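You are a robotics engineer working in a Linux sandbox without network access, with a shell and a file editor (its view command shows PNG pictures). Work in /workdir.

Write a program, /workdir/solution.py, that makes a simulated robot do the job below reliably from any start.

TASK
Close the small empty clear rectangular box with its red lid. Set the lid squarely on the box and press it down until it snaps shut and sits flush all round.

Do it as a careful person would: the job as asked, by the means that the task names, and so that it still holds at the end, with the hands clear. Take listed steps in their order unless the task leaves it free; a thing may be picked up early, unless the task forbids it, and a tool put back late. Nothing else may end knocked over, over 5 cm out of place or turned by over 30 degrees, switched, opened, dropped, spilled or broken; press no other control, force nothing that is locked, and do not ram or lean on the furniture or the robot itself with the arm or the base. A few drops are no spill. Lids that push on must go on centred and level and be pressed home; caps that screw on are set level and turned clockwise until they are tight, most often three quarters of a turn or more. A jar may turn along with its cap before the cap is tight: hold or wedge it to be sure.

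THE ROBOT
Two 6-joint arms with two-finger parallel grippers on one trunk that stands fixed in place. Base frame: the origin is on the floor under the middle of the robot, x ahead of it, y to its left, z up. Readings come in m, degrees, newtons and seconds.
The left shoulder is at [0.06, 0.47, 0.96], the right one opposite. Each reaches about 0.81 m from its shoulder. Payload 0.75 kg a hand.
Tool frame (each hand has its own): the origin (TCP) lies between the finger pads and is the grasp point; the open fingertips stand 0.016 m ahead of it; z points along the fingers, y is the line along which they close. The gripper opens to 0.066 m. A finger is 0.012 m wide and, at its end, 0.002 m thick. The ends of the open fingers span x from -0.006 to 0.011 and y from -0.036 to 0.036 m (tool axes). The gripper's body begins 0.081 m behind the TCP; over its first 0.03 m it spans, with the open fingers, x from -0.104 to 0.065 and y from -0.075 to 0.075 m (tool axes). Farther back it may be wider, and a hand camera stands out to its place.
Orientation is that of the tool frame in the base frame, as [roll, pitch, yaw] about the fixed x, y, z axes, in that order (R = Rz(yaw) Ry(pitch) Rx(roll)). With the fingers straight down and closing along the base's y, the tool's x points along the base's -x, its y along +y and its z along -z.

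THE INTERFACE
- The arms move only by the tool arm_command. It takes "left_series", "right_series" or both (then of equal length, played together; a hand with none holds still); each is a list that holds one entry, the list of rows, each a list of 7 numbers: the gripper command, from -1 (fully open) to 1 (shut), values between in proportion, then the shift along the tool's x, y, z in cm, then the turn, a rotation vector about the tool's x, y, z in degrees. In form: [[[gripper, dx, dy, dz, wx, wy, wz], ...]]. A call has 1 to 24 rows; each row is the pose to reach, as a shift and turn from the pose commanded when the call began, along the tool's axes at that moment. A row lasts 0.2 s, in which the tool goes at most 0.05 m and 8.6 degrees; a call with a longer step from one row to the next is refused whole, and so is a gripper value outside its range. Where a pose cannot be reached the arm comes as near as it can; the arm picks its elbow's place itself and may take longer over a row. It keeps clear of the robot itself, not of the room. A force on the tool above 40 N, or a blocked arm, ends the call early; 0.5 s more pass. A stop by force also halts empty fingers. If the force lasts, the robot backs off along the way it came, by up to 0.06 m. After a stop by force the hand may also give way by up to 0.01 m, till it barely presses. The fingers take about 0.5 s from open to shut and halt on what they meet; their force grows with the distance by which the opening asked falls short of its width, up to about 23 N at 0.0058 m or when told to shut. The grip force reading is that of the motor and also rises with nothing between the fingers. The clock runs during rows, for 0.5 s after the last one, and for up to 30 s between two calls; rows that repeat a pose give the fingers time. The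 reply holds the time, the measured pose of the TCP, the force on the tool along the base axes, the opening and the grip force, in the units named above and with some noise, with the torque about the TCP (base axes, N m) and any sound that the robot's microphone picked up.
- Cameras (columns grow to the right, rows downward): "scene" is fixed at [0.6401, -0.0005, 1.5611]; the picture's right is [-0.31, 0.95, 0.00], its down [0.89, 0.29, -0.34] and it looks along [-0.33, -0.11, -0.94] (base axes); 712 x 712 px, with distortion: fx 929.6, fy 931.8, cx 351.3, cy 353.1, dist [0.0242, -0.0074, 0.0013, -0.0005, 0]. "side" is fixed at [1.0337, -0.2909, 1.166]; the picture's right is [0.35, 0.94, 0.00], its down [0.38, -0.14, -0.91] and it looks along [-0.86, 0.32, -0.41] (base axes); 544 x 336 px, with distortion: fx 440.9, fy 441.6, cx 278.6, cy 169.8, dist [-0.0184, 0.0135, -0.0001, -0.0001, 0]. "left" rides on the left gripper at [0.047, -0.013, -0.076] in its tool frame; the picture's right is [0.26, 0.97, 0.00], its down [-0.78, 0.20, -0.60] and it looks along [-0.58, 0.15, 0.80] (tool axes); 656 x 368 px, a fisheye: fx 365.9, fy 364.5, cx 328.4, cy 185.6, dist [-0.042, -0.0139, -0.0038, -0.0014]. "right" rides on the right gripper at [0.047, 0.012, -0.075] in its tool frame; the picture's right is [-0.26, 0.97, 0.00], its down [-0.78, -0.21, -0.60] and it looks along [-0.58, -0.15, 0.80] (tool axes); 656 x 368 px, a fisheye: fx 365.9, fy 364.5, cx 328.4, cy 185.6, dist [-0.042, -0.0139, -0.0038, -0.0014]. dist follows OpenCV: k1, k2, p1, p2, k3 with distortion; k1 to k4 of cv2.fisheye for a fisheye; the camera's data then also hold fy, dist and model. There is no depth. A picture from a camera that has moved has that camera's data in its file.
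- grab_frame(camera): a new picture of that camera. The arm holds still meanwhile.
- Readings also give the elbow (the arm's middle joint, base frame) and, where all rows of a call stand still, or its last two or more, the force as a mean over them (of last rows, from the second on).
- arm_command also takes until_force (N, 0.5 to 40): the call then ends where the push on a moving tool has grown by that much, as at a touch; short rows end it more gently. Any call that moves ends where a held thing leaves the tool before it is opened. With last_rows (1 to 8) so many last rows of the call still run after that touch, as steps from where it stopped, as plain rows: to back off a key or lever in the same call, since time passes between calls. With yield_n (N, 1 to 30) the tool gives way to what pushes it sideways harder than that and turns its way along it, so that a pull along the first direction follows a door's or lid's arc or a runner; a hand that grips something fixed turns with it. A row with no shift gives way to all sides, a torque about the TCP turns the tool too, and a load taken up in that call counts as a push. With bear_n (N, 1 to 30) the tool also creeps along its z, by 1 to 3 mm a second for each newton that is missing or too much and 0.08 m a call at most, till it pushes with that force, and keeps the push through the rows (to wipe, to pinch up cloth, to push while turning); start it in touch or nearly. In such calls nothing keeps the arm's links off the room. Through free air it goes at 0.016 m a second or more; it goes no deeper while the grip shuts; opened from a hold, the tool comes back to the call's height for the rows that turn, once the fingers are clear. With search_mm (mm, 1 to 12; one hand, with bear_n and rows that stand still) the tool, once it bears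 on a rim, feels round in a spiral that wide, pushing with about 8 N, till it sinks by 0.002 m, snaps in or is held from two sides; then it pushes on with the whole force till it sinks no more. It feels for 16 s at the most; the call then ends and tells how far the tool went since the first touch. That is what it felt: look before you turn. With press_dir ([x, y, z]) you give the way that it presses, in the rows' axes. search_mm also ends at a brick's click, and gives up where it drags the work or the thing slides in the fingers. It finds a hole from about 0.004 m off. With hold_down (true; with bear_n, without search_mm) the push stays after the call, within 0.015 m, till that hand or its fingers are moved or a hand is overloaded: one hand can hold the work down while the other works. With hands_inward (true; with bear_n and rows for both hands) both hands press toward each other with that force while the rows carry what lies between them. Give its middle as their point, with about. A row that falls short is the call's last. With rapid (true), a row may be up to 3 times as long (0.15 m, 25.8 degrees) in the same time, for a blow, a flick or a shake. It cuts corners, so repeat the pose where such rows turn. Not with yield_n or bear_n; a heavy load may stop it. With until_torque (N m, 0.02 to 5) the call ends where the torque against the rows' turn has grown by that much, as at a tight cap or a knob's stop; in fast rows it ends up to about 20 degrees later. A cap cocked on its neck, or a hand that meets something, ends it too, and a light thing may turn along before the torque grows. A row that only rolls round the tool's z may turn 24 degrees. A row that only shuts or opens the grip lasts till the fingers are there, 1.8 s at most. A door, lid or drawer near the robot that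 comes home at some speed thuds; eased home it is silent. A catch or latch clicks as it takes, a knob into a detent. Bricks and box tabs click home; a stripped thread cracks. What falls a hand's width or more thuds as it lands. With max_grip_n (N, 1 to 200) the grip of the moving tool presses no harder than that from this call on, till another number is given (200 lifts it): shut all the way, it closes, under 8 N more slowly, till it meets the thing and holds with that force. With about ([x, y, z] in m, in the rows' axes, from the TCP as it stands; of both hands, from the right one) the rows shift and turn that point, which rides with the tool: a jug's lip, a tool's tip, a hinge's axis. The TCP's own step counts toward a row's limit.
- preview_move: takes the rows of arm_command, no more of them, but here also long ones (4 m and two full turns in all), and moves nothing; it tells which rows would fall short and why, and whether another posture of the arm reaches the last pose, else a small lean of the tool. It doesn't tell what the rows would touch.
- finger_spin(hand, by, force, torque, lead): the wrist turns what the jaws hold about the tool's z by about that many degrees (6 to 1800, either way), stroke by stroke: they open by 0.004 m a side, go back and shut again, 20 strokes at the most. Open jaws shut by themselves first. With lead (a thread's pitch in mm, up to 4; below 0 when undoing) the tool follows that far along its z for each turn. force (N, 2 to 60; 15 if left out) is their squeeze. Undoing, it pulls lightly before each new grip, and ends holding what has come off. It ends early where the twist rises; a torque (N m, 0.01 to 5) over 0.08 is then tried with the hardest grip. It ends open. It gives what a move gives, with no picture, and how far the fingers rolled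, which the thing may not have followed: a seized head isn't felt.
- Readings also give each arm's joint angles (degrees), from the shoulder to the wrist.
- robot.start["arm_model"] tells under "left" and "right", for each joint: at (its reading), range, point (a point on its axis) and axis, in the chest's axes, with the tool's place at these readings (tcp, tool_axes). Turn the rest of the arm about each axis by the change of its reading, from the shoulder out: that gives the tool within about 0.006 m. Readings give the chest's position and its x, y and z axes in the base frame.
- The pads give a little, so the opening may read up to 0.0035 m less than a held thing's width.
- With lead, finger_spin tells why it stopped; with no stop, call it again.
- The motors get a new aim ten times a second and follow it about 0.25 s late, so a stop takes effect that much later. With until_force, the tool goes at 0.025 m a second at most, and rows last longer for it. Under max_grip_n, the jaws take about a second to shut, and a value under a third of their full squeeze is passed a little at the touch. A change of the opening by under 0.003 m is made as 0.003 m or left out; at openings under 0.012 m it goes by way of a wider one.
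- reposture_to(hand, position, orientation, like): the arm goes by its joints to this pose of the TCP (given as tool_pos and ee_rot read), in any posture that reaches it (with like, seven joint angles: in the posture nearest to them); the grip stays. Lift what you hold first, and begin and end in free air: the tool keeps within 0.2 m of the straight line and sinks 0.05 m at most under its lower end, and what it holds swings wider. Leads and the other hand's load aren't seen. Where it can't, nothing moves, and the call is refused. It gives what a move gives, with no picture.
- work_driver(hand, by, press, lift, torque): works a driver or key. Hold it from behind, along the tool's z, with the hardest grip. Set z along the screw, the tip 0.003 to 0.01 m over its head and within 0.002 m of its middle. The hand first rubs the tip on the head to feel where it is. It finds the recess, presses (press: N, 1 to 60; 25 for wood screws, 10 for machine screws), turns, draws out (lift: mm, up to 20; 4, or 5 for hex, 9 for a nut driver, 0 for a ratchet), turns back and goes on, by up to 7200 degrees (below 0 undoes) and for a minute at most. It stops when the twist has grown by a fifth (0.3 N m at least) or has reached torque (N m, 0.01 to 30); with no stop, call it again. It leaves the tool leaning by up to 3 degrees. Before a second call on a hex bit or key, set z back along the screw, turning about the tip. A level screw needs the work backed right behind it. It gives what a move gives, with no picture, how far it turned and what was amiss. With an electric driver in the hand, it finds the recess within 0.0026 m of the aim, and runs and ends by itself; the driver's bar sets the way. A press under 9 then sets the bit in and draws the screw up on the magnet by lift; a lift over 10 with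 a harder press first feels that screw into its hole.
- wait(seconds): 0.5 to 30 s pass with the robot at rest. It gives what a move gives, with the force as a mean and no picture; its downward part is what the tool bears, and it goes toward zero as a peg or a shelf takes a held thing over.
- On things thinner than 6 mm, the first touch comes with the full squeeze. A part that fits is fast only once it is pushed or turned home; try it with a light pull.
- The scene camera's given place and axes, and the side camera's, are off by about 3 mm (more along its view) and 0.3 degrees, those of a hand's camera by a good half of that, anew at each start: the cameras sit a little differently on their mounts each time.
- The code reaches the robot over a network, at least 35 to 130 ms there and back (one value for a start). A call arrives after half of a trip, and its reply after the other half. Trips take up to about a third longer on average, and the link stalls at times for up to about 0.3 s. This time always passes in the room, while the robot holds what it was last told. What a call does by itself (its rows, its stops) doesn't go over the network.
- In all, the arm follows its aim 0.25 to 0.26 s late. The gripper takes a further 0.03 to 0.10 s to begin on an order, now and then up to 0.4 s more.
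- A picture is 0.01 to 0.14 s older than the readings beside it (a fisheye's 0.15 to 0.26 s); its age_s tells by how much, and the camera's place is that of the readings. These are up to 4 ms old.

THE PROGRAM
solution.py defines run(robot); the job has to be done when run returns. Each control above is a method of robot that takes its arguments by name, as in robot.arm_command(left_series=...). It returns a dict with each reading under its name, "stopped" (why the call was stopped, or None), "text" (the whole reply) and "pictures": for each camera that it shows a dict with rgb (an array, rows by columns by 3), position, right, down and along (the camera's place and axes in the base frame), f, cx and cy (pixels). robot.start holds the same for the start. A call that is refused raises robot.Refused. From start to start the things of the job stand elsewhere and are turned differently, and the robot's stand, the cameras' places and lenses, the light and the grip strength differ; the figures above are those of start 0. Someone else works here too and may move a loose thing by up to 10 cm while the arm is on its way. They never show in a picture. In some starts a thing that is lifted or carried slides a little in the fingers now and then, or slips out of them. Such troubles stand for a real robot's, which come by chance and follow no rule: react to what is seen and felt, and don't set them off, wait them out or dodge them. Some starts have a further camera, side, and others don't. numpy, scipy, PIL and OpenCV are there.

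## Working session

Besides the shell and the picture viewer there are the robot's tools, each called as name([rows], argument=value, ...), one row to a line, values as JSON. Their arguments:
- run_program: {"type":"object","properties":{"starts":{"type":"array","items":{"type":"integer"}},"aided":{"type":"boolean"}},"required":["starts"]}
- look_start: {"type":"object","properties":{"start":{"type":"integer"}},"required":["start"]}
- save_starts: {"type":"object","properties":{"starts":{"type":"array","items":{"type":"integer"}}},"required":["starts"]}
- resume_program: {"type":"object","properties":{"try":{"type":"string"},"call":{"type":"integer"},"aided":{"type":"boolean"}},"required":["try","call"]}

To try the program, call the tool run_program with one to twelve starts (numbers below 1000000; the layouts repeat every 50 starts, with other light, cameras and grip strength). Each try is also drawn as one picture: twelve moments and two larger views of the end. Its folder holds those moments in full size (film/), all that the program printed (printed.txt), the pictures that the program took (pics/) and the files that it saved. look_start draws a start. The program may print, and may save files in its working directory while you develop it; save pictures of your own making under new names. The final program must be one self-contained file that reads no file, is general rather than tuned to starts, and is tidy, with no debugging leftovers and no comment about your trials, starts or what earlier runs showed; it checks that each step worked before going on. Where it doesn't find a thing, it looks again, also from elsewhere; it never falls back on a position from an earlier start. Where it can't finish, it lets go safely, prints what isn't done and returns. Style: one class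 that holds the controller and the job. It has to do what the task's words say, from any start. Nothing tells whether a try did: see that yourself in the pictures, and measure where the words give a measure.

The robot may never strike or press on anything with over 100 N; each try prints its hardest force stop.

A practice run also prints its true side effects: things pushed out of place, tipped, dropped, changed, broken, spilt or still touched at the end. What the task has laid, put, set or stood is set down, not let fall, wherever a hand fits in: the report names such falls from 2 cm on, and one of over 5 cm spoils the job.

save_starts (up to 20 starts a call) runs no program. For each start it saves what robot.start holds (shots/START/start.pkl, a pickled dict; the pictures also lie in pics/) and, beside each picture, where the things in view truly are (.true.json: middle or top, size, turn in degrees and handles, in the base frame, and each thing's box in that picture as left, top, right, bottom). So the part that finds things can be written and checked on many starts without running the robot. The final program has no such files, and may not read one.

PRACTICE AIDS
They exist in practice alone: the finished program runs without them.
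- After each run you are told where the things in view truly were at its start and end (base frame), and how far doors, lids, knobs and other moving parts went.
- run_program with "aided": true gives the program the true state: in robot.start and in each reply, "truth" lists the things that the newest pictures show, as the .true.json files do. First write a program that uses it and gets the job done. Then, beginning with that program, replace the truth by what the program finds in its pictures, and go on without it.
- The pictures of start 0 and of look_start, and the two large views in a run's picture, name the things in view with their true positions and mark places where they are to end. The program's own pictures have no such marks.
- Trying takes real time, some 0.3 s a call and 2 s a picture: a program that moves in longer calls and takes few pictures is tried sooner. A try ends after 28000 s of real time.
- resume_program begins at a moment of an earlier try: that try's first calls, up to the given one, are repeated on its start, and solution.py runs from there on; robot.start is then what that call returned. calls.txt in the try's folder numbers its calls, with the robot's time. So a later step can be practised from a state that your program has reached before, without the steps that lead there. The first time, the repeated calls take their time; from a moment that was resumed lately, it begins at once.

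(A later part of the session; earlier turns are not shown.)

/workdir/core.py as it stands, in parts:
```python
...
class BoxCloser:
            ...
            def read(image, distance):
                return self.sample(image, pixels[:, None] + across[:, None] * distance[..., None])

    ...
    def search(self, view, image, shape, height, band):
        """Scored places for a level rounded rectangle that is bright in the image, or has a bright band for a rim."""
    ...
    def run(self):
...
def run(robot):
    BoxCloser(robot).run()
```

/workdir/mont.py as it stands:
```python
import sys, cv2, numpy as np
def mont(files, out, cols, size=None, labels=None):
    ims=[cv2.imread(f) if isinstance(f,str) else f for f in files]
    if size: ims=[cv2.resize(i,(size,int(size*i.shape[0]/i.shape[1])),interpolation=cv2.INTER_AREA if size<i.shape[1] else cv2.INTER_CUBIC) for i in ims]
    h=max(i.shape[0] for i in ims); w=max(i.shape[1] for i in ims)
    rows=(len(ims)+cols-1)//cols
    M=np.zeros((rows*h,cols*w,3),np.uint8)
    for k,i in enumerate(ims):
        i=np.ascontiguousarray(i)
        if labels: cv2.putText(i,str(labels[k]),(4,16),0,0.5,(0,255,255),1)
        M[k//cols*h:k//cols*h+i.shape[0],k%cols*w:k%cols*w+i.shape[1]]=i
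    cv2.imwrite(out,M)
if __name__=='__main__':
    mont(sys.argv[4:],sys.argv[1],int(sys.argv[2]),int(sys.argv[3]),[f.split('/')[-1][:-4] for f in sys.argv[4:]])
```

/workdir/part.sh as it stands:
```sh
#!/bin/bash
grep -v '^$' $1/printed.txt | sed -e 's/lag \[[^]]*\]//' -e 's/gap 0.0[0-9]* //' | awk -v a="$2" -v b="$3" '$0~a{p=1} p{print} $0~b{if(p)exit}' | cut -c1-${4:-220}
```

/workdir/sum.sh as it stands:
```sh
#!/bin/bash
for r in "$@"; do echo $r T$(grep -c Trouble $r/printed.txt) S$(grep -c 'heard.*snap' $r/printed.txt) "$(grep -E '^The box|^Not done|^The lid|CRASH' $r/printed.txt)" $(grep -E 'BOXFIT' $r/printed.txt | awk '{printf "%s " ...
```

run_program(starts=[91,41,141,191,241,291,14,864], aided=true)

```text
start 91: the program ran to its end; ended at 81 s after 38 calls; force stops 0; side effects: none; picture: runs/067_start91/film.png
truly, at the start (base frame, m): sample box middle [0.588, 0.098, 0.75], turned -134.0 degrees; cord lock middle [0.36, 0.75, 0.73], turned -125.0 degrees; plastic dish middle [0.399, 0.724, 0.739], turned -135.0 degrees; cord lock middle [0.383, 0.755, 0.73], turned 15.0 degrees; burred cord lock middle [0.372, 0.673, 0.73], turned -50.0 degrees; cord lock without plunger middle [0.398, 0.741, 0.73], turned -95.0 degrees; cord lock middle [0.397, 0.781, 0.73], turned 65.0 degrees; burred cord lock middle [0.423, 0.72, 0.73], turned -87.0 degrees; cord lock middle [0.422, 0.756, 0.73], turned -165.0 degrees; burred cord lock middle [0.444, 0.76, 0.73], turned -105.0 degrees; cord lock middle [0.449, 0.697, 0.73], turned -53.0 degrees; cord lock middle [0.453, 0.745, 0.73], turned -145.0 degrees; cord lock middle [0.456, 0.712, 0.73], turned -173.0 degrees; cord lock middle [0.456, 0.728, 0.73], turned 5.0 degrees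; lid middle [0.53, -0.177, 0.738], turned -135.0 degrees; table label middle [0.593, 0.852, 0.72], turned -106.0 degrees
truly, at the end (base frame, m): sample box middle [0.652, 0.173, 0.75], turned -132.0 degrees; storage box middle [0.493, 0.416, 0.788], turned -129.0 degrees; burred cord lock middle [0.372, 0.673, 0.73], turned -50.0 degrees; cord lock middle [0.449, 0.697, 0.73], turned -53.0 degrees; plastic dish middle [0.399, 0.724, 0.739], turned -135.0 degrees; burred cord lock middle [0.423, 0.72, 0.73], turned -87.0 degrees; cord lock middle [0.456, 0.712, 0.73], turned -173.0 degrees; cord lock without plunger middle [0.398, 0.741, 0.73], turned -95.0 degrees; cord lock middle [0.36, 0.75, 0.73], turned -125.0 degrees; cord lock middle [0.456, 0.728, 0.73], turned 5.0 degrees; cord lock middle [0.383, 0.755, 0.73], turned 15.0 degrees; cord lock middle [0.453, 0.745, 0.73], turned -145.0 degrees; cord lock middle [0.422, 0.756, 0.73], turned -165.0 degrees; burred cord lock middle [0.444, 0.76, 0.73], turned -105.0 degrees; cord lock middle [0.397, 0.781, 0.73], turned 65.0 degrees; lid middle [0.53, -0.177, 0.738], turned -135.0 degrees
truly, parts that move: kitchen scale tare button slides from 0 (shut) to 2 (open) mm: -0 at the start, -0 to -0 on the way, -0 at the end

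start 41: the program ran to its end; ended at 88 s after 38 calls; force stops 0; side effects: none; picture: runs/067_start41/film.png
truly, at the start (base frame, m): sample box middle [0.588, 0.098, 0.75], turned -134.0 degrees; cord lock middle [0.36, 0.75, 0.73], turned -125.0 degrees; plastic dish middle [0.399, 0.724, 0.739], turned -135.0 degrees; cord lock middle [0.383, 0.755, 0.73], turned 15.0 degrees; burred cord lock middle [0.373, 0.673, 0.73], turned -50.0 degrees; cord lock without plunger middle [0.399, 0.741, 0.73], turned -95.0 degrees; cord lock middle [0.397, 0.781, 0.73], turned 65.0 degrees; burred cord lock middle [0.423, 0.72, 0.73], turned -87.0 degrees; cord lock middle [0.422, 0.756, 0.73], turned -165.0 degrees; burred cord lock middle [0.444, 0.76, 0.73], turned -105.0 degrees; cord lock middle [0.45, 0.697, 0.73], turned -53.0 degrees; cord lock middle [0.453, 0.745, 0.73], turned -145.0 degrees; cord lock middle [0.456, 0.712, 0.73], turned -173.0 degrees; cord lock middle [0.456, 0.728, 0.73], turned 5.0 degrees; lid middle [0.53, -0.177, 0.738], turned -135.0 degrees; table label middle [0.594, 0.852, 0.72], turned -106.0 degrees
truly, at the end (base frame, m): sample box middle [0.598, 0.157, 0.75], turned -134.0 degrees; storage box middle [0.494, 0.416, 0.788], turned -129.0 degrees; burred cord lock middle [0.373, 0.673, 0.73], turned -50.0 degrees; cord lock middle [0.45, 0.697, 0.73], turned -53.0 degrees; plastic dish middle [0.399, 0.724, 0.739], turned -135.0 degrees; burred cord lock middle [0.423, 0.72, 0.73], turned -87.0 degrees; cord lock middle [0.456, 0.712, 0.73], turned -173.0 degrees; cord lock without plunger middle [0.399, 0.741, 0.73], turned -95.0 degrees; cord lock middle [0.36, 0.75, 0.73], turned -125.0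 degrees; cord lock middle [0.456, 0.728, 0.73], turned 5.0 degrees; cord lock middle [0.383, 0.755, 0.73], turned 15.0 degrees; cord lock middle [0.453, 0.745, 0.73], turned -145.0 degrees; cord lock middle [0.422, 0.756, 0.73], turned -165.0 degrees; burred cord lock middle [0.444, 0.76, 0.73], turned -105.0 degrees; lid middle [0.53, -0.177, 0.738], turned -135.0 degrees; cord lock middle [0.397, 0.781, 0.73], turned 65.0 degrees
truly, parts that move: kitchen scale tare button slides from 0 (shut) to 2 (open) mm: -0 at the start, -0 to -0 on the way, -0 at the end

start 141: the program ran to its end; ended at 101 s after 47 calls; force stops 0; side effects: none; picture: runs/067_start141/film.png
truly, at the start (base frame, m): sample box middle [0.588, 0.098, 0.75], turned -134.0 degrees; lid middle [0.53, -0.177, 0.738], turned -135.0 degrees; storage box middle [0.493, 0.416, 0.788], turned -129.0 degrees
truly, at the end (base frame, m): sample box middle [0.676, 0.137, 0.75], turned -134.0 degrees; storage box middle [0.493, 0.416, 0.788], turned -129.0 degrees; lid middle [0.53, -0.177, 0.738], turned -135.0 degrees
truly, parts that move: kitchen scale tare button slides from 0 (shut) to 2 (open) mm: -0 at the start, -0 to -0 on the way, -0 at the end

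start 191: the program ran to its end; ended at 88 s after 38 calls; force stops 0; side effects: none; picture: runs/067_start191/film.png
truly, at the start (base frame, m): sample box middle [0.588, 0.098, 0.75], turned -134.0 degrees; black cord lock plunger middle [0.356, 0.744, 0.73], slid to -0.0 (shut 0.0, open 0.003); cord lock middle [0.36, 0.75, 0.73], turned -125.0 degrees; plastic dish middle [0.399, 0.724, 0.739], turned -135.0 degrees; cord lock middle [0.383, 0.755, 0.73], turned 15.0 degrees; burred cord lock middle [0.373, 0.673, 0.73], turned -50.0 degrees; cord lock without plunger middle [0.399, 0.741, 0.73], turned -95.0 degrees; cord lock middle [0.397, 0.781, 0.73], turned 65.0 degrees; burred cord lock middle [0.423, 0.72, 0.73], turned -87.0 degrees; cord lock middle [0.422, 0.756, 0.73], turned -165.0 degrees; burred cord lock middle [0.444, 0.76, 0.73], turned -105.0 degrees; cord lock middle [0.45, 0.697, 0.73], turned -53.0 degrees; cord lock middle [0.453, 0.745, 0.73], turned -145.0 degrees; cord lock middle [0.456, 0.712, 0.73], turned -173.0 degrees; cord lock middle [0.456, 0.728, 0.73], turned 5.0 degrees; table label middle [0.594, 0.852, 0.72], turned -106.0 degrees
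truly, at the end (base frame, m): sample box middle [0.588, 0.098, 0.75], turned -134.0 degrees; storage box middle [0.494, 0.416, 0.788], turned -129.0 degrees; plastic dish middle [0.399, 0.724, 0.739], turned -135.0 degrees; cord lock without plunger middle [0.399, 0.741, 0.73], turned -95.0 degrees; cord lock middle [0.36, 0.75, 0.73], turned -125.0 degrees; cord lock middle [0.397, 0.781, 0.73], turned 65.0 degrees; lid middle [0.53, -0.177, 0.738], turned -135.0 degrees
truly, parts that move: black cord lock plunger slides from 0 (shut) to 3 (open) mm: -0 at the start, -0 to -0 on the way, -0 at the end; kitchen scale tare button slides from 0 (shut) to 2 (open) mm: -0 at the start, -0 to -0 on the way, -0 at the end

start 241: the program ran to its end; ended at 150 s after 85 calls; force stops 0; side effects: none; picture: runs/067_start241/film.png
truly, at the start (base frame, m): sample box middle [0.588, 0.098, 0.75], turned -134.0 degrees; lid middle [0.53, -0.177, 0.738], turned -135.0 degrees; storage box middle [0.494, 0.416, 0.788], turned -129.0 degrees; kitchen scale tare button middle [0.728, -0.078, 0.739], slid to -0.0 (shut 0.0, open 0.002); kitchen scale middle [0.75, 0.021, 0.729], turned -45.0 degrees
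truly, at the end (base frame, m): sample box middle [0.579, 0.09, 0.75], turned -126.0 degrees; storage box middle [0.494, 0.416, 0.788], turned -129.0 degrees; plastic dish middle [0.399, 0.724, 0.739], turned -135.0 degrees
truly, parts that move: kitchen scale tare button slides from 0 (shut) to 2 (open) mm: -0 at the start, -0 to -0 on the way, -0 at the end; burred cord lock plunger slides from 0 (shut) to 3 (open) mm: -0 at the start, -0 to -0 on the way, -0 at the end; black cord lock plunger slides from 0 (shut) to 3 (open) mm: -0 at the start, -0 to -0 on the way, -0 at the end

start 291: the program ran to its end; ended at 158 s after 90 calls; force stops 0; side effects: none; picture: runs/067_start291/film.png
truly, at the start (base frame, m): sample box middle [0.588, 0.098, 0.75], turned -134.0 degrees; storage box middle [0.493, 0.416, 0.788], turned -129.0 degrees; lid middle [0.53, -0.177, 0.738], turned -135.0 degrees; kitchen scale middle [0.75, 0.021, 0.729], turned -45.0 degrees
truly, at the end (base frame, m): sample box middle [0.578, 0.093, 0.75], turned -128.0 degrees; storage box middle [0.493, 0.416, 0.788], turned -129.0 degrees
truly, parts that move: black cord lock plunger slides from 0 (shut) to 3 (open) mm: -0 at the start, -0 to -0 on the way, -0 at the end; kitchen scale tare button slides from 0 (shut) to 2 (open) mm: -0 at the start, -0 to -0 on the way, -0 at the end

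start 14: the program ran to its end; ended at 187 s after 103 calls; force stops 0; side effects: none; picture: runs/067_start14/film.png
truly, at the start (base frame, m): sample box middle [0.336, 0.082, 0.75], turned -12.0 degrees; lid middle [0.35, -0.1, 0.738], turned -180.0 degrees; kitchen scale tare button middle [0.559, -0.17, 0.739], slid to -0.0 (shut 0.0, open 0.002)
truly, at the end (base frame, m): sample box middle [0.353, 0.07, 0.75], turned -11.0 degrees; rubber stamp middle [0.575, -0.345, 0.759], turned -180.0 degrees; ink pad middle [0.605, -0.445, 0.728], turned -90.0 degrees; sanding block middle [0.6, -0.265, 0.735], turned -178.0 degrees
truly, parts that move: kitchen scale tare button slides from 0 (shut) to 2 (open) mm: -0 at the start, -0 to -0 on the way, -0 at the end

start 864: the program ran to its end; ended at 186 s after 101 calls; force stops 0; side effects: none; picture: runs/067_start864/film.png
truly, at the start (base frame, m): sample box middle [0.336, 0.082, 0.75], turned -13.0 degrees; lid middle [0.35, -0.1, 0.738], turned 180.0 degrees; kitchen scale tare button middle [0.559, -0.17, 0.739], slid to -0.0 (shut 0.0, open 0.002); sanding block middle [0.6, -0.265, 0.735], turned -178.0 degrees; rubber stamp middle [0.575, -0.345, 0.759], turned 180.0 degrees; kitchen scale middle [0.645, -0.115, 0.729], turned -90.0 degrees; ink pad middle [0.605, -0.445, 0.728], turned -90.0 degrees; marker pen middle [0.73, -0.285, 0.729], turned -100.0 degrees
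truly, at the end (base frame, m): sample box middle [0.352, 0.072, 0.75], turned -12.0 degrees; rubber stamp middle [0.575, -0.345, 0.759], turned 180.0 degrees; ink pad middle [0.605, -0.445, 0.728], turned -90.0 degrees; sanding block middle [0.6, -0.265, 0.735], turned -178.0 degrees
truly, parts that move: kitchen scale tare button slides from 0 (shut) to 2 (open) mm: -0 at the start, -0 to -0 on the way, -0 at the end
```

```bash
cd /workdir && cp final_a.py solution.py && ./sum.sh runs/067_*; for s in 91 41 141 191 241 291 14 864; do echo "#### $s"; grep -E 'Trouble|PULLFIT|CHECK|^== (pull|press|take)|plan' runs/067_start$s/printed.txt | sed -e 's/ lid \[.*//' | cut -c1-170 | head -24; done
```

```text
runs/067_start14 T0 S1 The box is shut. 0.98 0.88 lid [0.353, 0.07, 0.779] 168.0 t0
runs/067_start141 T11 S0 Not done: the lid has not snapped onto the box. lid [0.53, -0.177, 0.738] -135.0 t0
runs/067_start191 T11 S0 Not done: the lid has not snapped onto the box. lid [0.53, -0.177, 0.738] -135.0 t0
runs/067_start241 T1 S1 The box is shut. 0.92 0.89 lid [0.579, 0.09, 0.779] -126.0 t0
runs/067_start291 T1 S1 The box is shut. 0.94 0.92 lid [0.578, 0.093, 0.779] -128.0 t0
runs/067_start41 T11 S0 Not done: the lid has not snapped onto the box. lid [0.53, -0.177, 0.738] -135.0 t0
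runs/067_start864 T0 S1 The box is shut. 0.98 0.98 lid [0.352, 0.072, 0.779] 168.0 t0
runs/067_start91 T11 S0 Not done: the lid has not snapped onto the box. lid [0.53, -0.177, 0.738] -135.0 t0
#### 91
  plan inf 3.7 s
== pull_box call 3 t 6.7
  PULLFIT True False 0.58 [  5.    5.7  -0.6 -13.2   3.1  -6.1] None  box [0.588, 0.098, 0.75] -134.0 t0
  CHECK [-0.1 -0.1  0. ] True  box [0.588, 0.098, 0.75] -134.0 t0
Trouble: the rim was not seen below the hand
  plan inf 2.6 s
== pull_box call 9 t 19.4
  PULLFIT True False 0.61 [-10.8   2.4  13.9  -5.    1.9  -4.2] None  box [0.588, 0.098, 0.75] -134.0 t0
  PULLFIT False False 0.32 [-3.2  8.4  5.9  2.2  0.3 -0.2] None  box [0.652, 0.173, 0.75] -132.0 t0
Trouble: something holds the left arm back
  plan inf 1.3 s
== pull_box call 20 t 41.9
  PULLFIT True True 0.76 [-12.2  -0.9   8.5   0.3   1.6  -2.3] [-12.2  -0.9   0.    0.    0.   -2.3]  box [0.652, 0.173, 0.75] -132.0 t0
  PULLFIT False True 0.55 [-0.9  2.6  4.3 -2.2  0.6 -1. ] [-0.9  2.6  0.   0.   0.  -1. ]  box [0.652, 0.173, 0.75] -132.0 t0
Trouble: something holds the left arm back
  plan inf 1.5 s
Trouble: no hand can bring the lid to the box
  plan inf 1.4 s
Trouble: no hand can bring the lid to the box
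  plan inf 2.2 s
Trouble: no hand can bring the lid to the box
  plan inf 2.5 s
Trouble: no hand can bring the lid to the box
  plan inf 3.8 s
#### 41
  plan inf 4.9 s
== pull_box call 3 t 6.6
  PULLFIT True False 0.58 [ 3.1 -0.8  8.7 -3.4  0.2 -3.1] None  box [0.588, 0.098, 0.75] -134.0 t0
  CHECK [-0.1  0.   0. ] True  box [0.588, 0.098, 0.75] -134.0 t0
Trouble: the rim was not seen below the hand
  plan inf 1.9 s
== pull_box call 9 t 19.3
  PULLFIT True False 0.58 [ 3.5 -0.2  9.9 -4.7 -0.1 -3.5] None  box [0.588, 0.098, 0.75] -134.0 t0
  PULLFIT False False 0.16 [-6.2 -1.6 10.5 -0.2 -1.6 -0.9] None  box [0.598, 0.157, 0.75] -134.0 t0
Trouble: something holds the left arm back
  plan inf 2.2 s
== pull_box call 20 t 41.9
  PULLFIT True True 0.82 [ 4.6 -2.2  2.7  0.7  0.6 -1.6] [ 4.6 -2.2  0.   0.   0.  -1.6]  box [0.598, 0.157, 0.75] -134.0 t0
  PULLFIT False True 0.81 [ 0.9  4.6  4.8 -0.5  1.3 -1.1] [ 0.9  4.6  0.   0.   0.  -1.1]  box [0.598, 0.157, 0.75] -134.0 t0
Trouble: something holds the left arm back
  plan inf 2.8 s
Trouble: no hand can bring the lid to the box
  plan inf 2.5 s
Trouble: no hand can bring the lid to the box
  plan inf 2.5 s
Trouble: no hand can bring the lid to the box
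  plan inf 3.8 s
Trouble: no hand can bring the lid to the box
  plan inf 5.4 s
#### 141
  plan inf 3.4 s
== pull_box call 3 t 5.9
  PULLFIT True False 0.64 [-2.2 -3.1  9.1 -5.8  2.3 -4.9] None  box [0.588, 0.098, 0.75] -134.0 t0
  CHECK [-0.2  0.   0. ] True  box [0.588, 0.098, 0.75] -134.0 t0
Trouble: the rim was not seen below the hand
  plan inf 1.7 s
== pull_box call 9 t 18.3
  PULLFIT True True 0.67 [-1.8 -4.1  7.4 -4.4  1.7 -4.5] [-1.8 -4.1  0.   0.   0.  -4.6]  box [0.588, 0.098, 0.75] -134.0 t0
  PULLFIT False True 0.77 [-3.5 -4.9 -4.   6.1  1.5  1.2] [-3.5 -4.9  0.   0.   0.   1.1]  box [0.588, 0.098, 0.75] -134.0 t0
  CHECK [88.8 39.   0. ] False  box [0.676, 0.137, 0.75] -134.0 t0
  plan inf 1.7 s
== pull_box call 25 t 51.7
  PULLFIT True False 0.74 [  2.8  -4.  -15.3  17.8   4.8   5.6] None  box [0.676, 0.137, 0.75] -134.0 t0
  CHECK [-0.1  0.   0. ] True  box [0.676, 0.137, 0.75] -134.0 t0
Trouble: the rim was not seen below the hand
  plan inf 1.3 s
== pull_box call 31 t 63.9
  PULLFIT True False 0.75 [  3.3  -4.1 -15.6  17.2   5.4   4.9] None  box [0.676, 0.137, 0.75] -134.0 t0
  PULLFIT False True 0.64 [ 3.7 -5.7  0.7  2.   0.9 -1.1] [ 3.7 -5.7  0.   0.   0.  -1.2]  box [0.676, 0.137, 0.75] -134.0 t0
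Trouble: the left arm cannot reach along that way
  plan inf 1.4 s
Trouble: no hand can bring the lid to the box
  plan inf 2.6 s
Trouble: no hand can bring the lid to the box
#### 191
  plan inf 2.9 s
== pull_box call 3 t 7.2
  PULLFIT True False 0.66 [-6.8  4.4 -4.2  0.9  2.1 -1.9] None  box [0.588, 0.098, 0.75] -134.0 t0
  CHECK [0.  0.1 0. ] True  box [0.588, 0.098, 0.75] -134.0 t0
Trouble: the rim was not seen below the hand
  plan inf 2.1 s
== pull_box call 9 t 20.2
  PULLFIT True True 0.65 [-6.6  4.2 -4.3  1.1  1.9 -1.7] [-6.6  4.2  0.   0.   0.  -1.7]  box [0.588, 0.098, 0.75] -134.0 t0
  PULLFIT False True 0.69 [ 1.2  1.   2.  -2.7 -2.6 -0.2] [ 1.2  1.   0.   0.   0.  -0.2]  box [0.588, 0.098, 0.75] -134.0 t0
Trouble: something holds the left arm back
  plan inf 1.9 s
== pull_box call 20 t 43.6
  PULLFIT True True 0.73 [-6.9  4.7 -4.1  0.8  2.  -2.4] [-6.9  4.7  0.   0.   0.  -2.4]  box [0.588, 0.098, 0.75] -134.0 t0
  PULLFIT False True 0.67 [ 1.1  0.9  2.8 -2.7 -1.7 -0.1] [ 1.1  0.9  0.   0.   0.  -0.1]  box [0.588, 0.098, 0.75] -134.0 t0
Trouble: something holds the left arm back
  plan inf 2.1 s
Trouble: no hand can bring the lid to the box
  plan inf 3.1 s
Trouble: no hand can bring the lid to the box
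  plan inf 4.3 s
Trouble: no hand can bring the lid to the box
  plan inf 3.7 s
Trouble: no hand can bring the lid to the box
  plan inf 2.4 s
#### 241
  plan inf 2.5 s
== pull_box call 3 t 6.3
  PULLFIT True False 0.58 [-4.9 -2.9  5.3  0.7  1.7 -3. ] None  box [0.588, 0.098, 0.75] -134.0 t0
  CHECK [ 0.1 -0.1  0. ] True  box [0.588, 0.098, 0.75] -134.0 t0
Trouble: the rim was not seen below the hand
  plan inf 1.7 s
== pull_box call 9 t 18.7
  PULLFIT True True 0.62 [-4.1 -3.1  4.9  1.1  0.7 -2.4] [-4.1 -3.1  0.   0.   0.  -2.4]  box [0.588, 0.098, 0.75] -134.0 t0
  PULLFIT False True 0.57 [ 2.2  4.2  4.2 -2.6 -1.3 -0.8] [ 2.2  4.2  0.   0.   0.  -0.8]  box [0.588, 0.098, 0.75] -134.0 t0
  CHECK [-34.2 -25.5   0. ] False  box [0.553, 0.073, 0.75] -127.0 t0
  plan 4.4 right [ 0.5293 -0.1748  0.7217] rpy [ 0.   0.  45.4] 22 0.6 s
== take call 25 t 52.0 right [ 0.5293 -0.1748  0.7217] rpy [ 0.   0.  45.4] 22 0.0 0.003
== press call 68 t 118.7
#### 291
  plan inf 5.5 s
== pull_box call 3 t 6.4
  PULLFIT True False 0.72 [-3.5  2.3  1.2  0.5  2.3 -2.7] None  box [0.588, 0.098, 0.75] -134.0 t0
  CHECK [-0.  0.  0.] True  box [0.588, 0.098, 0.75] -134.0 t0
Trouble: the rim was not seen below the hand
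  plan inf 2.0 s
== pull_box call 9 t 19.2
  PULLFIT True False 0.59 [  9.9   5.1  -7.3 -12.3   3.1  -6. ] None  box [0.588, 0.098, 0.75] -134.0 t0
  PULLFIT False True 0.63 [-0.8  3.4  2.3  2.4  0.1 -1.4] [-0.8  3.4  0.   0.   0.  -1.4]  box [0.588, 0.098, 0.75] -134.0 t0
  CHECK [-39.6 -34.1   0. ] False  box [0.548, 0.064, 0.75] -130.0 t0
  plan 2.1 right [ 0.5276 -0.181   0.726 ] rpy [ 0.   0.  45.1] 22 0.1 s
== take call 25 t 52.9 right [ 0.5276 -0.181   0.726 ] rpy [ 0.   0.  45.1] 22 0.0 0.003
== press call 71 t 122.8
#### 14
  plan inf 8.2 s
== pull_box call 3 t 7.0
  PULLFIT True True 0.9 [ 4.6  1.   3.6 -0.1  1.9  3. ] [4.6 1.  0.  0.  0.  3. ]  box [0.336, 0.082, 0.75] -12.0 t0
  PULLFIT False True 0.92 [-3.9 -0.5  1.2  1.2 -0.9  0.3] [-3.9 -0.5  0.   0.   0.   0.3]  box [0.336, 0.082, 0.75] -12.0 t0
  CHECK [37.2 -9.7  0. ] False  box [0.373, 0.071, 0.75] -11.0 t0
  plan 15.4 right [ 0.3448 -0.0968  0.7252] rpy [   0.     0.  -179.7] 14 3.0 s
== take call 18 t 42.1 right [ 0.3448 -0.0968  0.7252] rpy [   0.     0.  -179.7] 14 0.0 0.003
== take call 43 t 85.1 left [ 0.3504 -0.019   0.8369] rpy [ -0.6  10.  -39.9] 18 0.001 0.0015
== press call 85 t 153.0
#### 864
  plan inf 8.0 s
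== pull_box call 3 t 6.2
  PULLFIT True True 0.94 [-0.1  7.1 -0.8 -0.6  1.9  3.2] [-0.1  7.1  0.   0.   0.   3.2]  box [0.336, 0.082, 0.75] -13.0 t0
  PULLFIT False True 0.91 [-3.5 -1.1  1.7  1.2 -0.7  0.3] [-3.5 -1.1  0.   0.   0.   0.3]  box [0.336, 0.082, 0.75] -13.0 t0
  CHECK [36.8 -9.4  0. ] False  box [0.372, 0.072, 0.75] -12.0 t0
  plan 13.5 right [ 0.3494 -0.1051  0.7291] rpy [   0.     0.  -179.9] 14 3.7 s
== take call 18 t 41.8 right [ 0.3494 -0.1051  0.7291] rpy [   0.     0.  -179.9] 14 0.0 0.003
== take call 45 t 89.3 left [ 0.3597 -0.0273  0.8416] rpy [  0.3   9.7 -40.2] 18 0.001 0.0015
== press call 87 t 157.7
```

```bash
cd /workdir && grep -v '^$' runs/067_start191/printed.txt | sed -e 's/lag \[[^]]*\]//' -e 's/ lid \[.*//' | grep -v 'lid scene' | cut -c1-200 | head -50; python3 mont.py /tmp/v.png 2 640 $(ls runs/067_start191/pics/*_left.png | sed -n 2,3p) $(ls runs/067_start41/pics/*_left.png | sed -n 2,3p) $(ls runs/067_start241/pics/*_left.png | sed -n 2,3p)
```

```text
== survey call 0 t 0.0
    1 r err [-0.9  0.3  0.5  1.1 -0.7 -0.3] q [  3. -17. 115.   1.  81.   3.] F [14.9, 2.4, 5.9] gap 0.066   box [0.588, 0.098, 0.75] -134.0 t0
    2 l err [-0.1  0.4  1.2  0.6 -0.8 -0.2] q [  4. -17. 115.  -1.  81.   4.] F [13.0, 0.3, 2.5] gap 0.066   box [0.588, 0.098, 0.75] -134.0 t0
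  box [0.5887 0.0944 0.7724] rpy [-0.  -0.  45.6]
== pick call 3 t 7.2
  plan inf 2.9 s
== pull_box call 3 t 7.2
    4 l err [  0.6   2.3 -11.7   1.4   0.3   0.3] q [36. 38. 58. -1. 75.  1.] F [-16.8, 12.5, -1.6] gap 0.066   box [0.588, 0.098, 0.75] -134.0 t0
    5 l err [ 0.7  2.8 -9.7  1.5  0.3  0.4] q [36. 38. 59. -1. 74.  1.] F [9.9, -6.6, -1.8] gap 0.066   box [0.588, 0.098, 0.75] -134.0 t0
  PULLFIT True False 0.66 [-6.8  4.4 -4.2  0.9  2.1 -1.9] None  box [0.588, 0.098, 0.75] -134.0 t0
    7 l err [-0.2  0.4  2.   0.9 -0.8 -0.1] q [  5. -17. 115.  -1.  81.   5.] F [13.8, -2.4, 2.0] gap 0.066   box [0.588, 0.098, 0.75] -134.0 t0
  box [0.5887 0.0945 0.7727] rpy [-0.  -0.  45.6]
  CHECK [0.  0.1 0. ] True  box [0.588, 0.098, 0.75] -134.0 t0
Trouble: the rim was not seen below the hand
== recover call 8 t 20.2
== survey call 8 t 20.2
  box [0.5887 0.0945 0.7727] rpy [-0.  -0.  45.6]
== pick call 9 t 20.2
  plan inf 2.1 s
== pull_box call 9 t 20.2
    10 l err [  0.7   2.  -11.7   1.5   0.3   0.3] q [36. 38. 58. -1. 75.  1.] F [-17.1, 13.4, -3.5] gap 0.066   box [0.588, 0.098, 0.75] -134.0 t0
    11 l err [ -0.    2.7 -10.8   1.7   0.3   0.2] q [36. 38. 59. -1. 74.  0.] F [5.1, -4.4, -3.3] gap 0.066   box [0.588, 0.098, 0.75] -134.0 t0
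     cal left [ 0.1 -0.8  1.1 -0.2 -1.5  0.2] rest [ 7.3 -0.2  0.1 -0.  -0.9 -0. ]
  PULLFIT True True 0.65 [-6.6  4.2 -4.3  1.1  1.9 -1.7] [-6.6  4.2  0.   0.   0.  -1.7]  box [0.588, 0.098, 0.75] -134.0 t0
    13 l err [  0.5   5.  -12.5   1.4   0.1   0.3] q [35. 54. 44. -1. 74. -2.] F [-24.6, 16.4, 0.4] gap 0.066   box [0.588, 0.098, 0.75] -134.0 t0
     cal left [ 0.3 -0.  -0.4 -0.9  1.5  0.4] rest [-3.1 -0.6 -0.5 -0.1  0.5 -0. ]
  PULLFIT False True 0.69 [ 1.2  1.   2.  -2.7 -2.6 -0.2] [ 1.2  1.   0.   0.   0.  -0.2]  box [0.588, 0.098, 0.75] -134.0 t0
    16 l err [ -1.5   6.4 -19.    1.8   0.7   0.1] q [34. 53. 59.  1. 42. -3.] F [5.9, -5.3, 3.2] gap 0.0  
    17 l err [ -1.7   4.5 -15.1   1.6   0.9  -0.1] q [34. 53. 58.  2. 42. -4.] F [-1.4, 1.4, -7.6] gap 0.0  
Trouble: something holds the left arm back
== recover call 17 t 37.8
    18 l err [ -0.2   3.2 -17.1   1.9   0.7   0. ] q [35. 42. 56.  0. 57. -3.] F [1.2, 0.0, -7.4] gap 0.0   box [0.588, 0.098, 0.75] -134.0 t0
    19 l err [-1.4  0.1  1.   0.7 -0.9 -0.1] q [  5. -17. 115.  -1.  81.   5.] F [14.0, -1.6, 1.8] gap 0.066   box [0.588, 0.098, 0.75] -134.0 t0
== survey call 19 t 43.6
  box [0.5887 0.0945 0.7726] rpy [-0.  -0.  45.6]
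== pick call 20 t 43.6
  plan inf 1.9 s
== pull_box call 20 t 43.6
    21 l err [ -0.2   2.5 -11.6   1.5   0.3   0.3] q [36. 38. 59. -1. 75.  1.] F [-16.3, 12.1, -2.6] gap 0.066   box [0.588, 0.098, 0.75] -134.0 t0
    22 l err [ 1.4  1.9 -6.   1.2 -0.2  0.2] q [36. 37. 59. -1. 74.  0.] F [8.9, -7.4, -1.6] gap 0.066   box [0.588, 0.098, 0.75] -134.0 t0
     cal left [ 0.2 -0.8  1.1 -0.4 -1.5  0.3] rest [ 7.4 -0.5  0.  -0.1 -0.9 -0. ]
  PULLFIT True True 0.73 [-6.9  4.7 -4.1  0.8  2.  -2.4] [-6.9  4.7  0.   0.   0.  -2.4]  box [0.588, 0.098, 0.75] -134.0 t0
    24 l err [  0.2   5.  -12.4   1.6   0.2   0.2] q [35. 55. 44. -0. 75. -3.] F [-23.5, 16.1, -0.3] gap 0.066   box [0.588, 0.098, 0.75] -134.0 t0
     cal left [ 0.6 -0.1 -0.1 -1.6  0.8  0.8] rest [-0.7 -1.3 -0.3 -0.3  0.2 -0. ]
  PULLFIT False True 0.67 [ 1.1  0.9  2.8 -2.7 -1.7 -0.1] [ 1.1  0.9  0.   0.   0.  -0.1]  box [0.588, 0.098, 0.75] -134.0 t0
    27 l err [ -0.6   5.4 -14.7   1.5   0.6   0.3] q [34. 53. 57.  3. 44. -5.] F [4.8, -4.6, 4.1] gap 0.0  
    28 l err [  0.1   2.5 -12.8   1.2   0.1  -0.1] q [34. 53. 56.  3. 43. -5.] F [23.8, -14.4, -5.6] gap 0.0  
Trouble: something holds the left arm back
== recover call 28 t 60.9
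    29 l err [ -0.    1.7 -15.5   1.7   0.4  -0.2] q [34. 42. 56.  1. 56. -4.] F [4.5, -2.3, -7.4] gap 0.0   box [0.588, 0.098, 0.75] -134.0 t0
```

View /tmp/v.png

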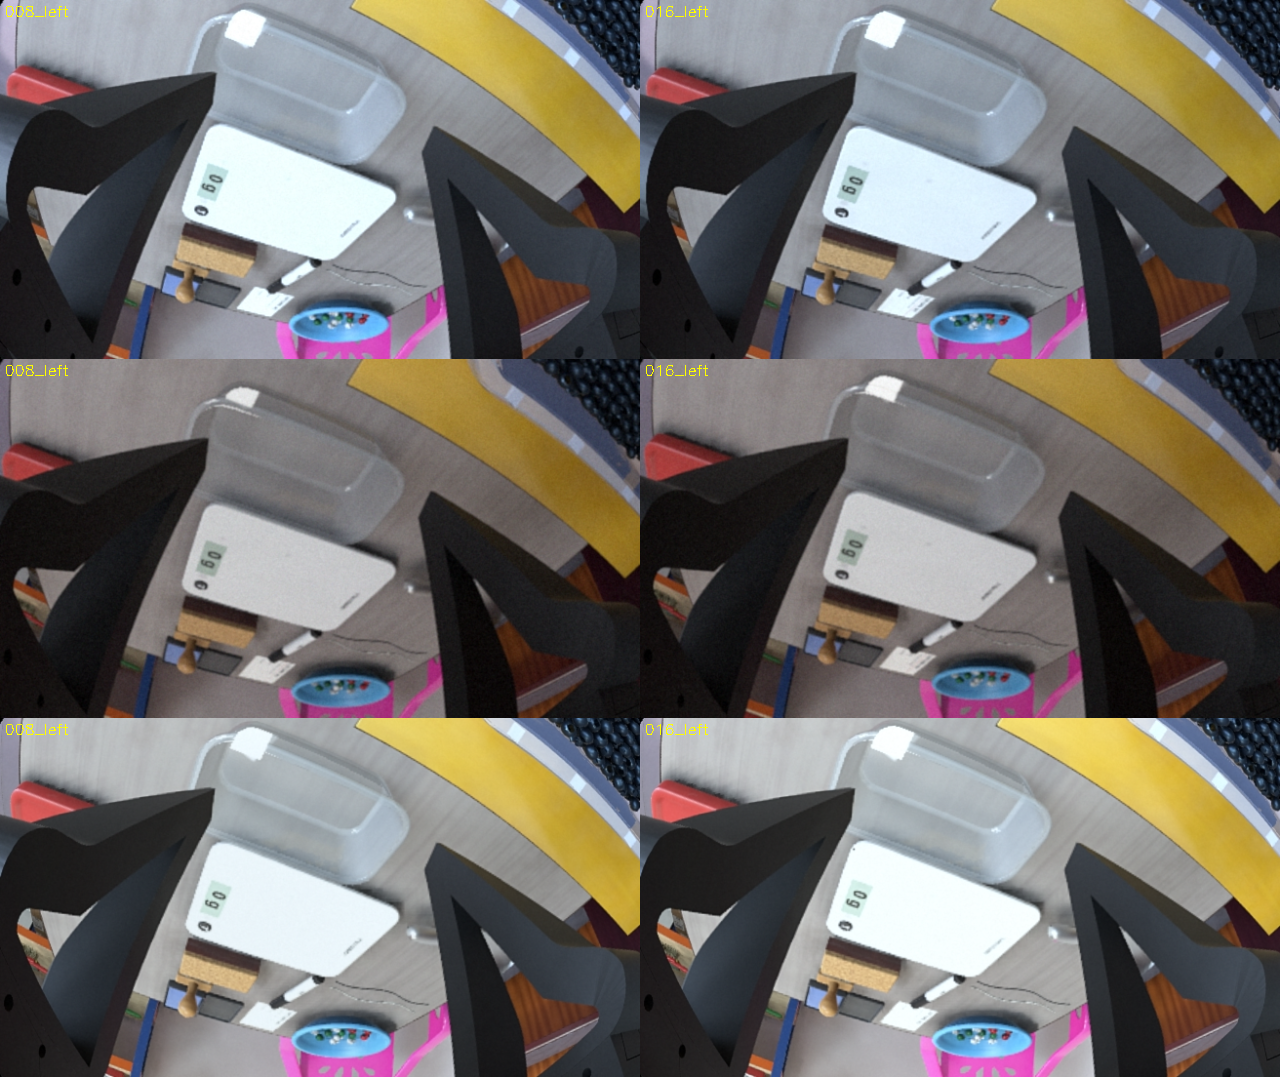

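```bash
cd /workdir && cat t43.py | head -40; python3 - <<'EOF'
import re,glob,numpy as np,collections
seen={}
for f in sorted(glob.glob('runs/*/printed.txt')):
    txt=open(f).read(); run=f.split('/')[1]
    if int(run[:3])<20: continue
    stage=None; last={}; ev=[]; n=0
    for l in txt.split('\n'):
        if l.startswith('== '): stage=l.split()[1]
        for name in ('box','lid'):
            m=re.search(name+r' \[(-?[\d.]+), (-?[\d.]+), (-?[\d.]+)\] (-?[\d.]+) t',l)
            if m:
                n+=1
                p=np.array([float(x) for x in m.groups()[:3]])
                if name in last and np.linalg.norm((p-last[name])[:2])>0.035 and abs(p[2]-last[name][2])<0.002 and p[2]<0.752 and stage not in('press',):
                    ev.append((name,stage,last[name][:2].tolist(),p[:2].tolist()))
                last[name]=p
    if n: seen[run]=ev
print(len(seen),'aided runs', len({r.split('start')[1] for r in seen}),'starts')
for r,ev in seen.items():
    if ev: print(r,ev)
EOF
```

```text
from dev import *; from t5 import things
class R:
    Refused=Exception
    def __init__(s,d): s.start=d
for s in range(30,50):
    d=pickle.load(open(f'shots/{s}/start.pkl','rb')); b=BoxCloser(R(d)); th=things(s)
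    L=pose([*th['lid']['centre'][:2],0.73],[0,0,th['lid']['yaw']]); B=pose([*th['sample box']['centre'][:2],0.772],[0,0,th['sample box']['yaw']])
    b.table=0.72; b.lid,b.box=L,B
    t0=time.time(); C,arm,l,pitch=b.plan_pick(); t0=time.time()-t0
    if arm is None: print(s,'none',round(t0,1)); continue
    c,g,tk,p2=b.plan(arm,b.grasp(pitch),l)
    hd=lambda T:round(np.degrees(np.arctan2(T[1,0],T[0,0])))
    print(s,'lid',L[:2,3],hd(l),'box',B[:2,3],hd(B),'C',round(C,1),f'{t0:.1f}s',arm.name,pitch,round(c,1),'->',hd(g),tk and (tk.name,p2,np.round(g[:2,3],2)),'side' in d['pictures'])
148 aided runs 110 starts
020_start14 [('box', 'pull_box', [0.336, 0.082], [0.372, 0.075])]
021_start0 [('box', 'take', [0.519, -0.037], [0.432, -0.008])]
024_start14 [('box', 'pull_box', [0.336, 0.082], [0.373, 0.075]), ('box', 'pull_box', [0.373, 0.075], [0.411, 0.068])]
027_start164 [('box', 'pull_box', [0.336, 0.082], [0.373, 0.076])]
028_start212 [('box', 'pull_box', [0.363, 0.045], [0.409, 0.051]), ('box', 'pull_box', [0.403, 0.05], [0.439, 0.04])]
033_start364 [('box', 'pull_box', [0.336, 0.082], [0.343, 0.029]), ('box', 'pull_box', [0.349, 0.018], [0.389, 0.014])]
033_start365 [('box', 'take', [0.419, 0.07], [0.441, 0.008])]
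033_start372 [('box', 'take', [0.415, 0.105], [0.46, 0.017])]
034_start364 [('box', 'pull_box', [0.336, 0.082], [0.371, 0.075])]
034_start414 [('box', 'pull_box', [0.336, 0.082], [0.371, 0.076])]
034_start514 [('box', 'pull_box', [0.336, 0.082], [0.372, 0.075])]
036_start464 [('box', 'pull_box', [0.336, 0.082], [0.387, 0.033])]
036_start514 [('box', 'pull_box', [0.336, 0.082], [0.371, 0.074]), ('box', 'pull_box', [0.371, 0.074], [0.406, 0.067])]
036_start564 [('box', 'pull_box', [0.336, 0.082], [0.373, 0.076])]
036_start614 [('box', 'pull_box', [0.336, 0.082], [0.394, 0.024]), ('box', 'pull_box', [0.394, 0.024], [0.426, -0.006])]
037_start464 [('box', 'pull_box', [0.336, 0.082], [0.364, 0.14])]
037_start514 [('box', 'pull_box', [0.336, 0.082], [0.369, 0.024])]
037_start664 [('box', 'pull_box', [0.336, 0.082], [0.407, 0.059])]
037_start714 [('box', 'pull_box', [0.336, 0.082], [0.391, 0.016])]
065_start191 [('box', 'pull_box', [0.588, 0.098], [0.512, 0.035])]
065_start464 [('box', 'pull_box', [0.336, 0.082], [0.376, 0.072])]
065_start564 [('box', 'pull_box', [0.336, 0.082], [0.373, 0.073])]
065_start664 [('box', 'pull_box', [0.336, 0.082], [0.374, 0.074])]
065_start764 [('box', 'pull_box', [0.336, 0.082], [0.376, 0.075])]
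065_start91 [('box', 'pull_box', [0.588, 0.098], [0.523, 0.022])]
066_start14 [('box', 'pull_box', [0.336, 0.082], [0.373, 0.071])]
066_start141 [('box', 'pull_box', [0.588, 0.098], [0.548, 0.073])]
066_start191 [('box', 'pull_box', [0.588, 0.098], [0.534, 0.071])]
066_start241 [('box', 'pull_box', [0.588, 0.098], [0.558, 0.073])]
066_start41 [('box', 'pull_box', [0.588, 0.098], [0.549, 0.07])]
066_start864 [('box', 'pull_box', [0.336, 0.082], [0.372, 0.071])]
066_start91 [('box', 'pull_box', [0.588, 0.098], [0.576, 0.153]), ('box', 'pull_box', [0.576, 0.153], [0.611, 0.111])]
067_start14 [('box', 'pull_box', [0.336, 0.082], [0.373, 0.071])]
067_start141 [('box', 'pull_box', [0.588, 0.098], [0.676, 0.137])]
067_start241 [('box', 'pull_box', [0.588, 0.098], [0.553, 0.073])]
067_start291 [('box', 'pull_box', [0.588, 0.098], [0.548, 0.064])]
067_start41 [('box', 'pull_box', [0.588, 0.098], [0.598, 0.157])]
067_start864 [('box', 'pull_box', [0.336, 0.082], [0.372, 0.072])]
067_start91 [('box', 'pull_box', [0.588, 0.098], [0.652, 0.173])]
```

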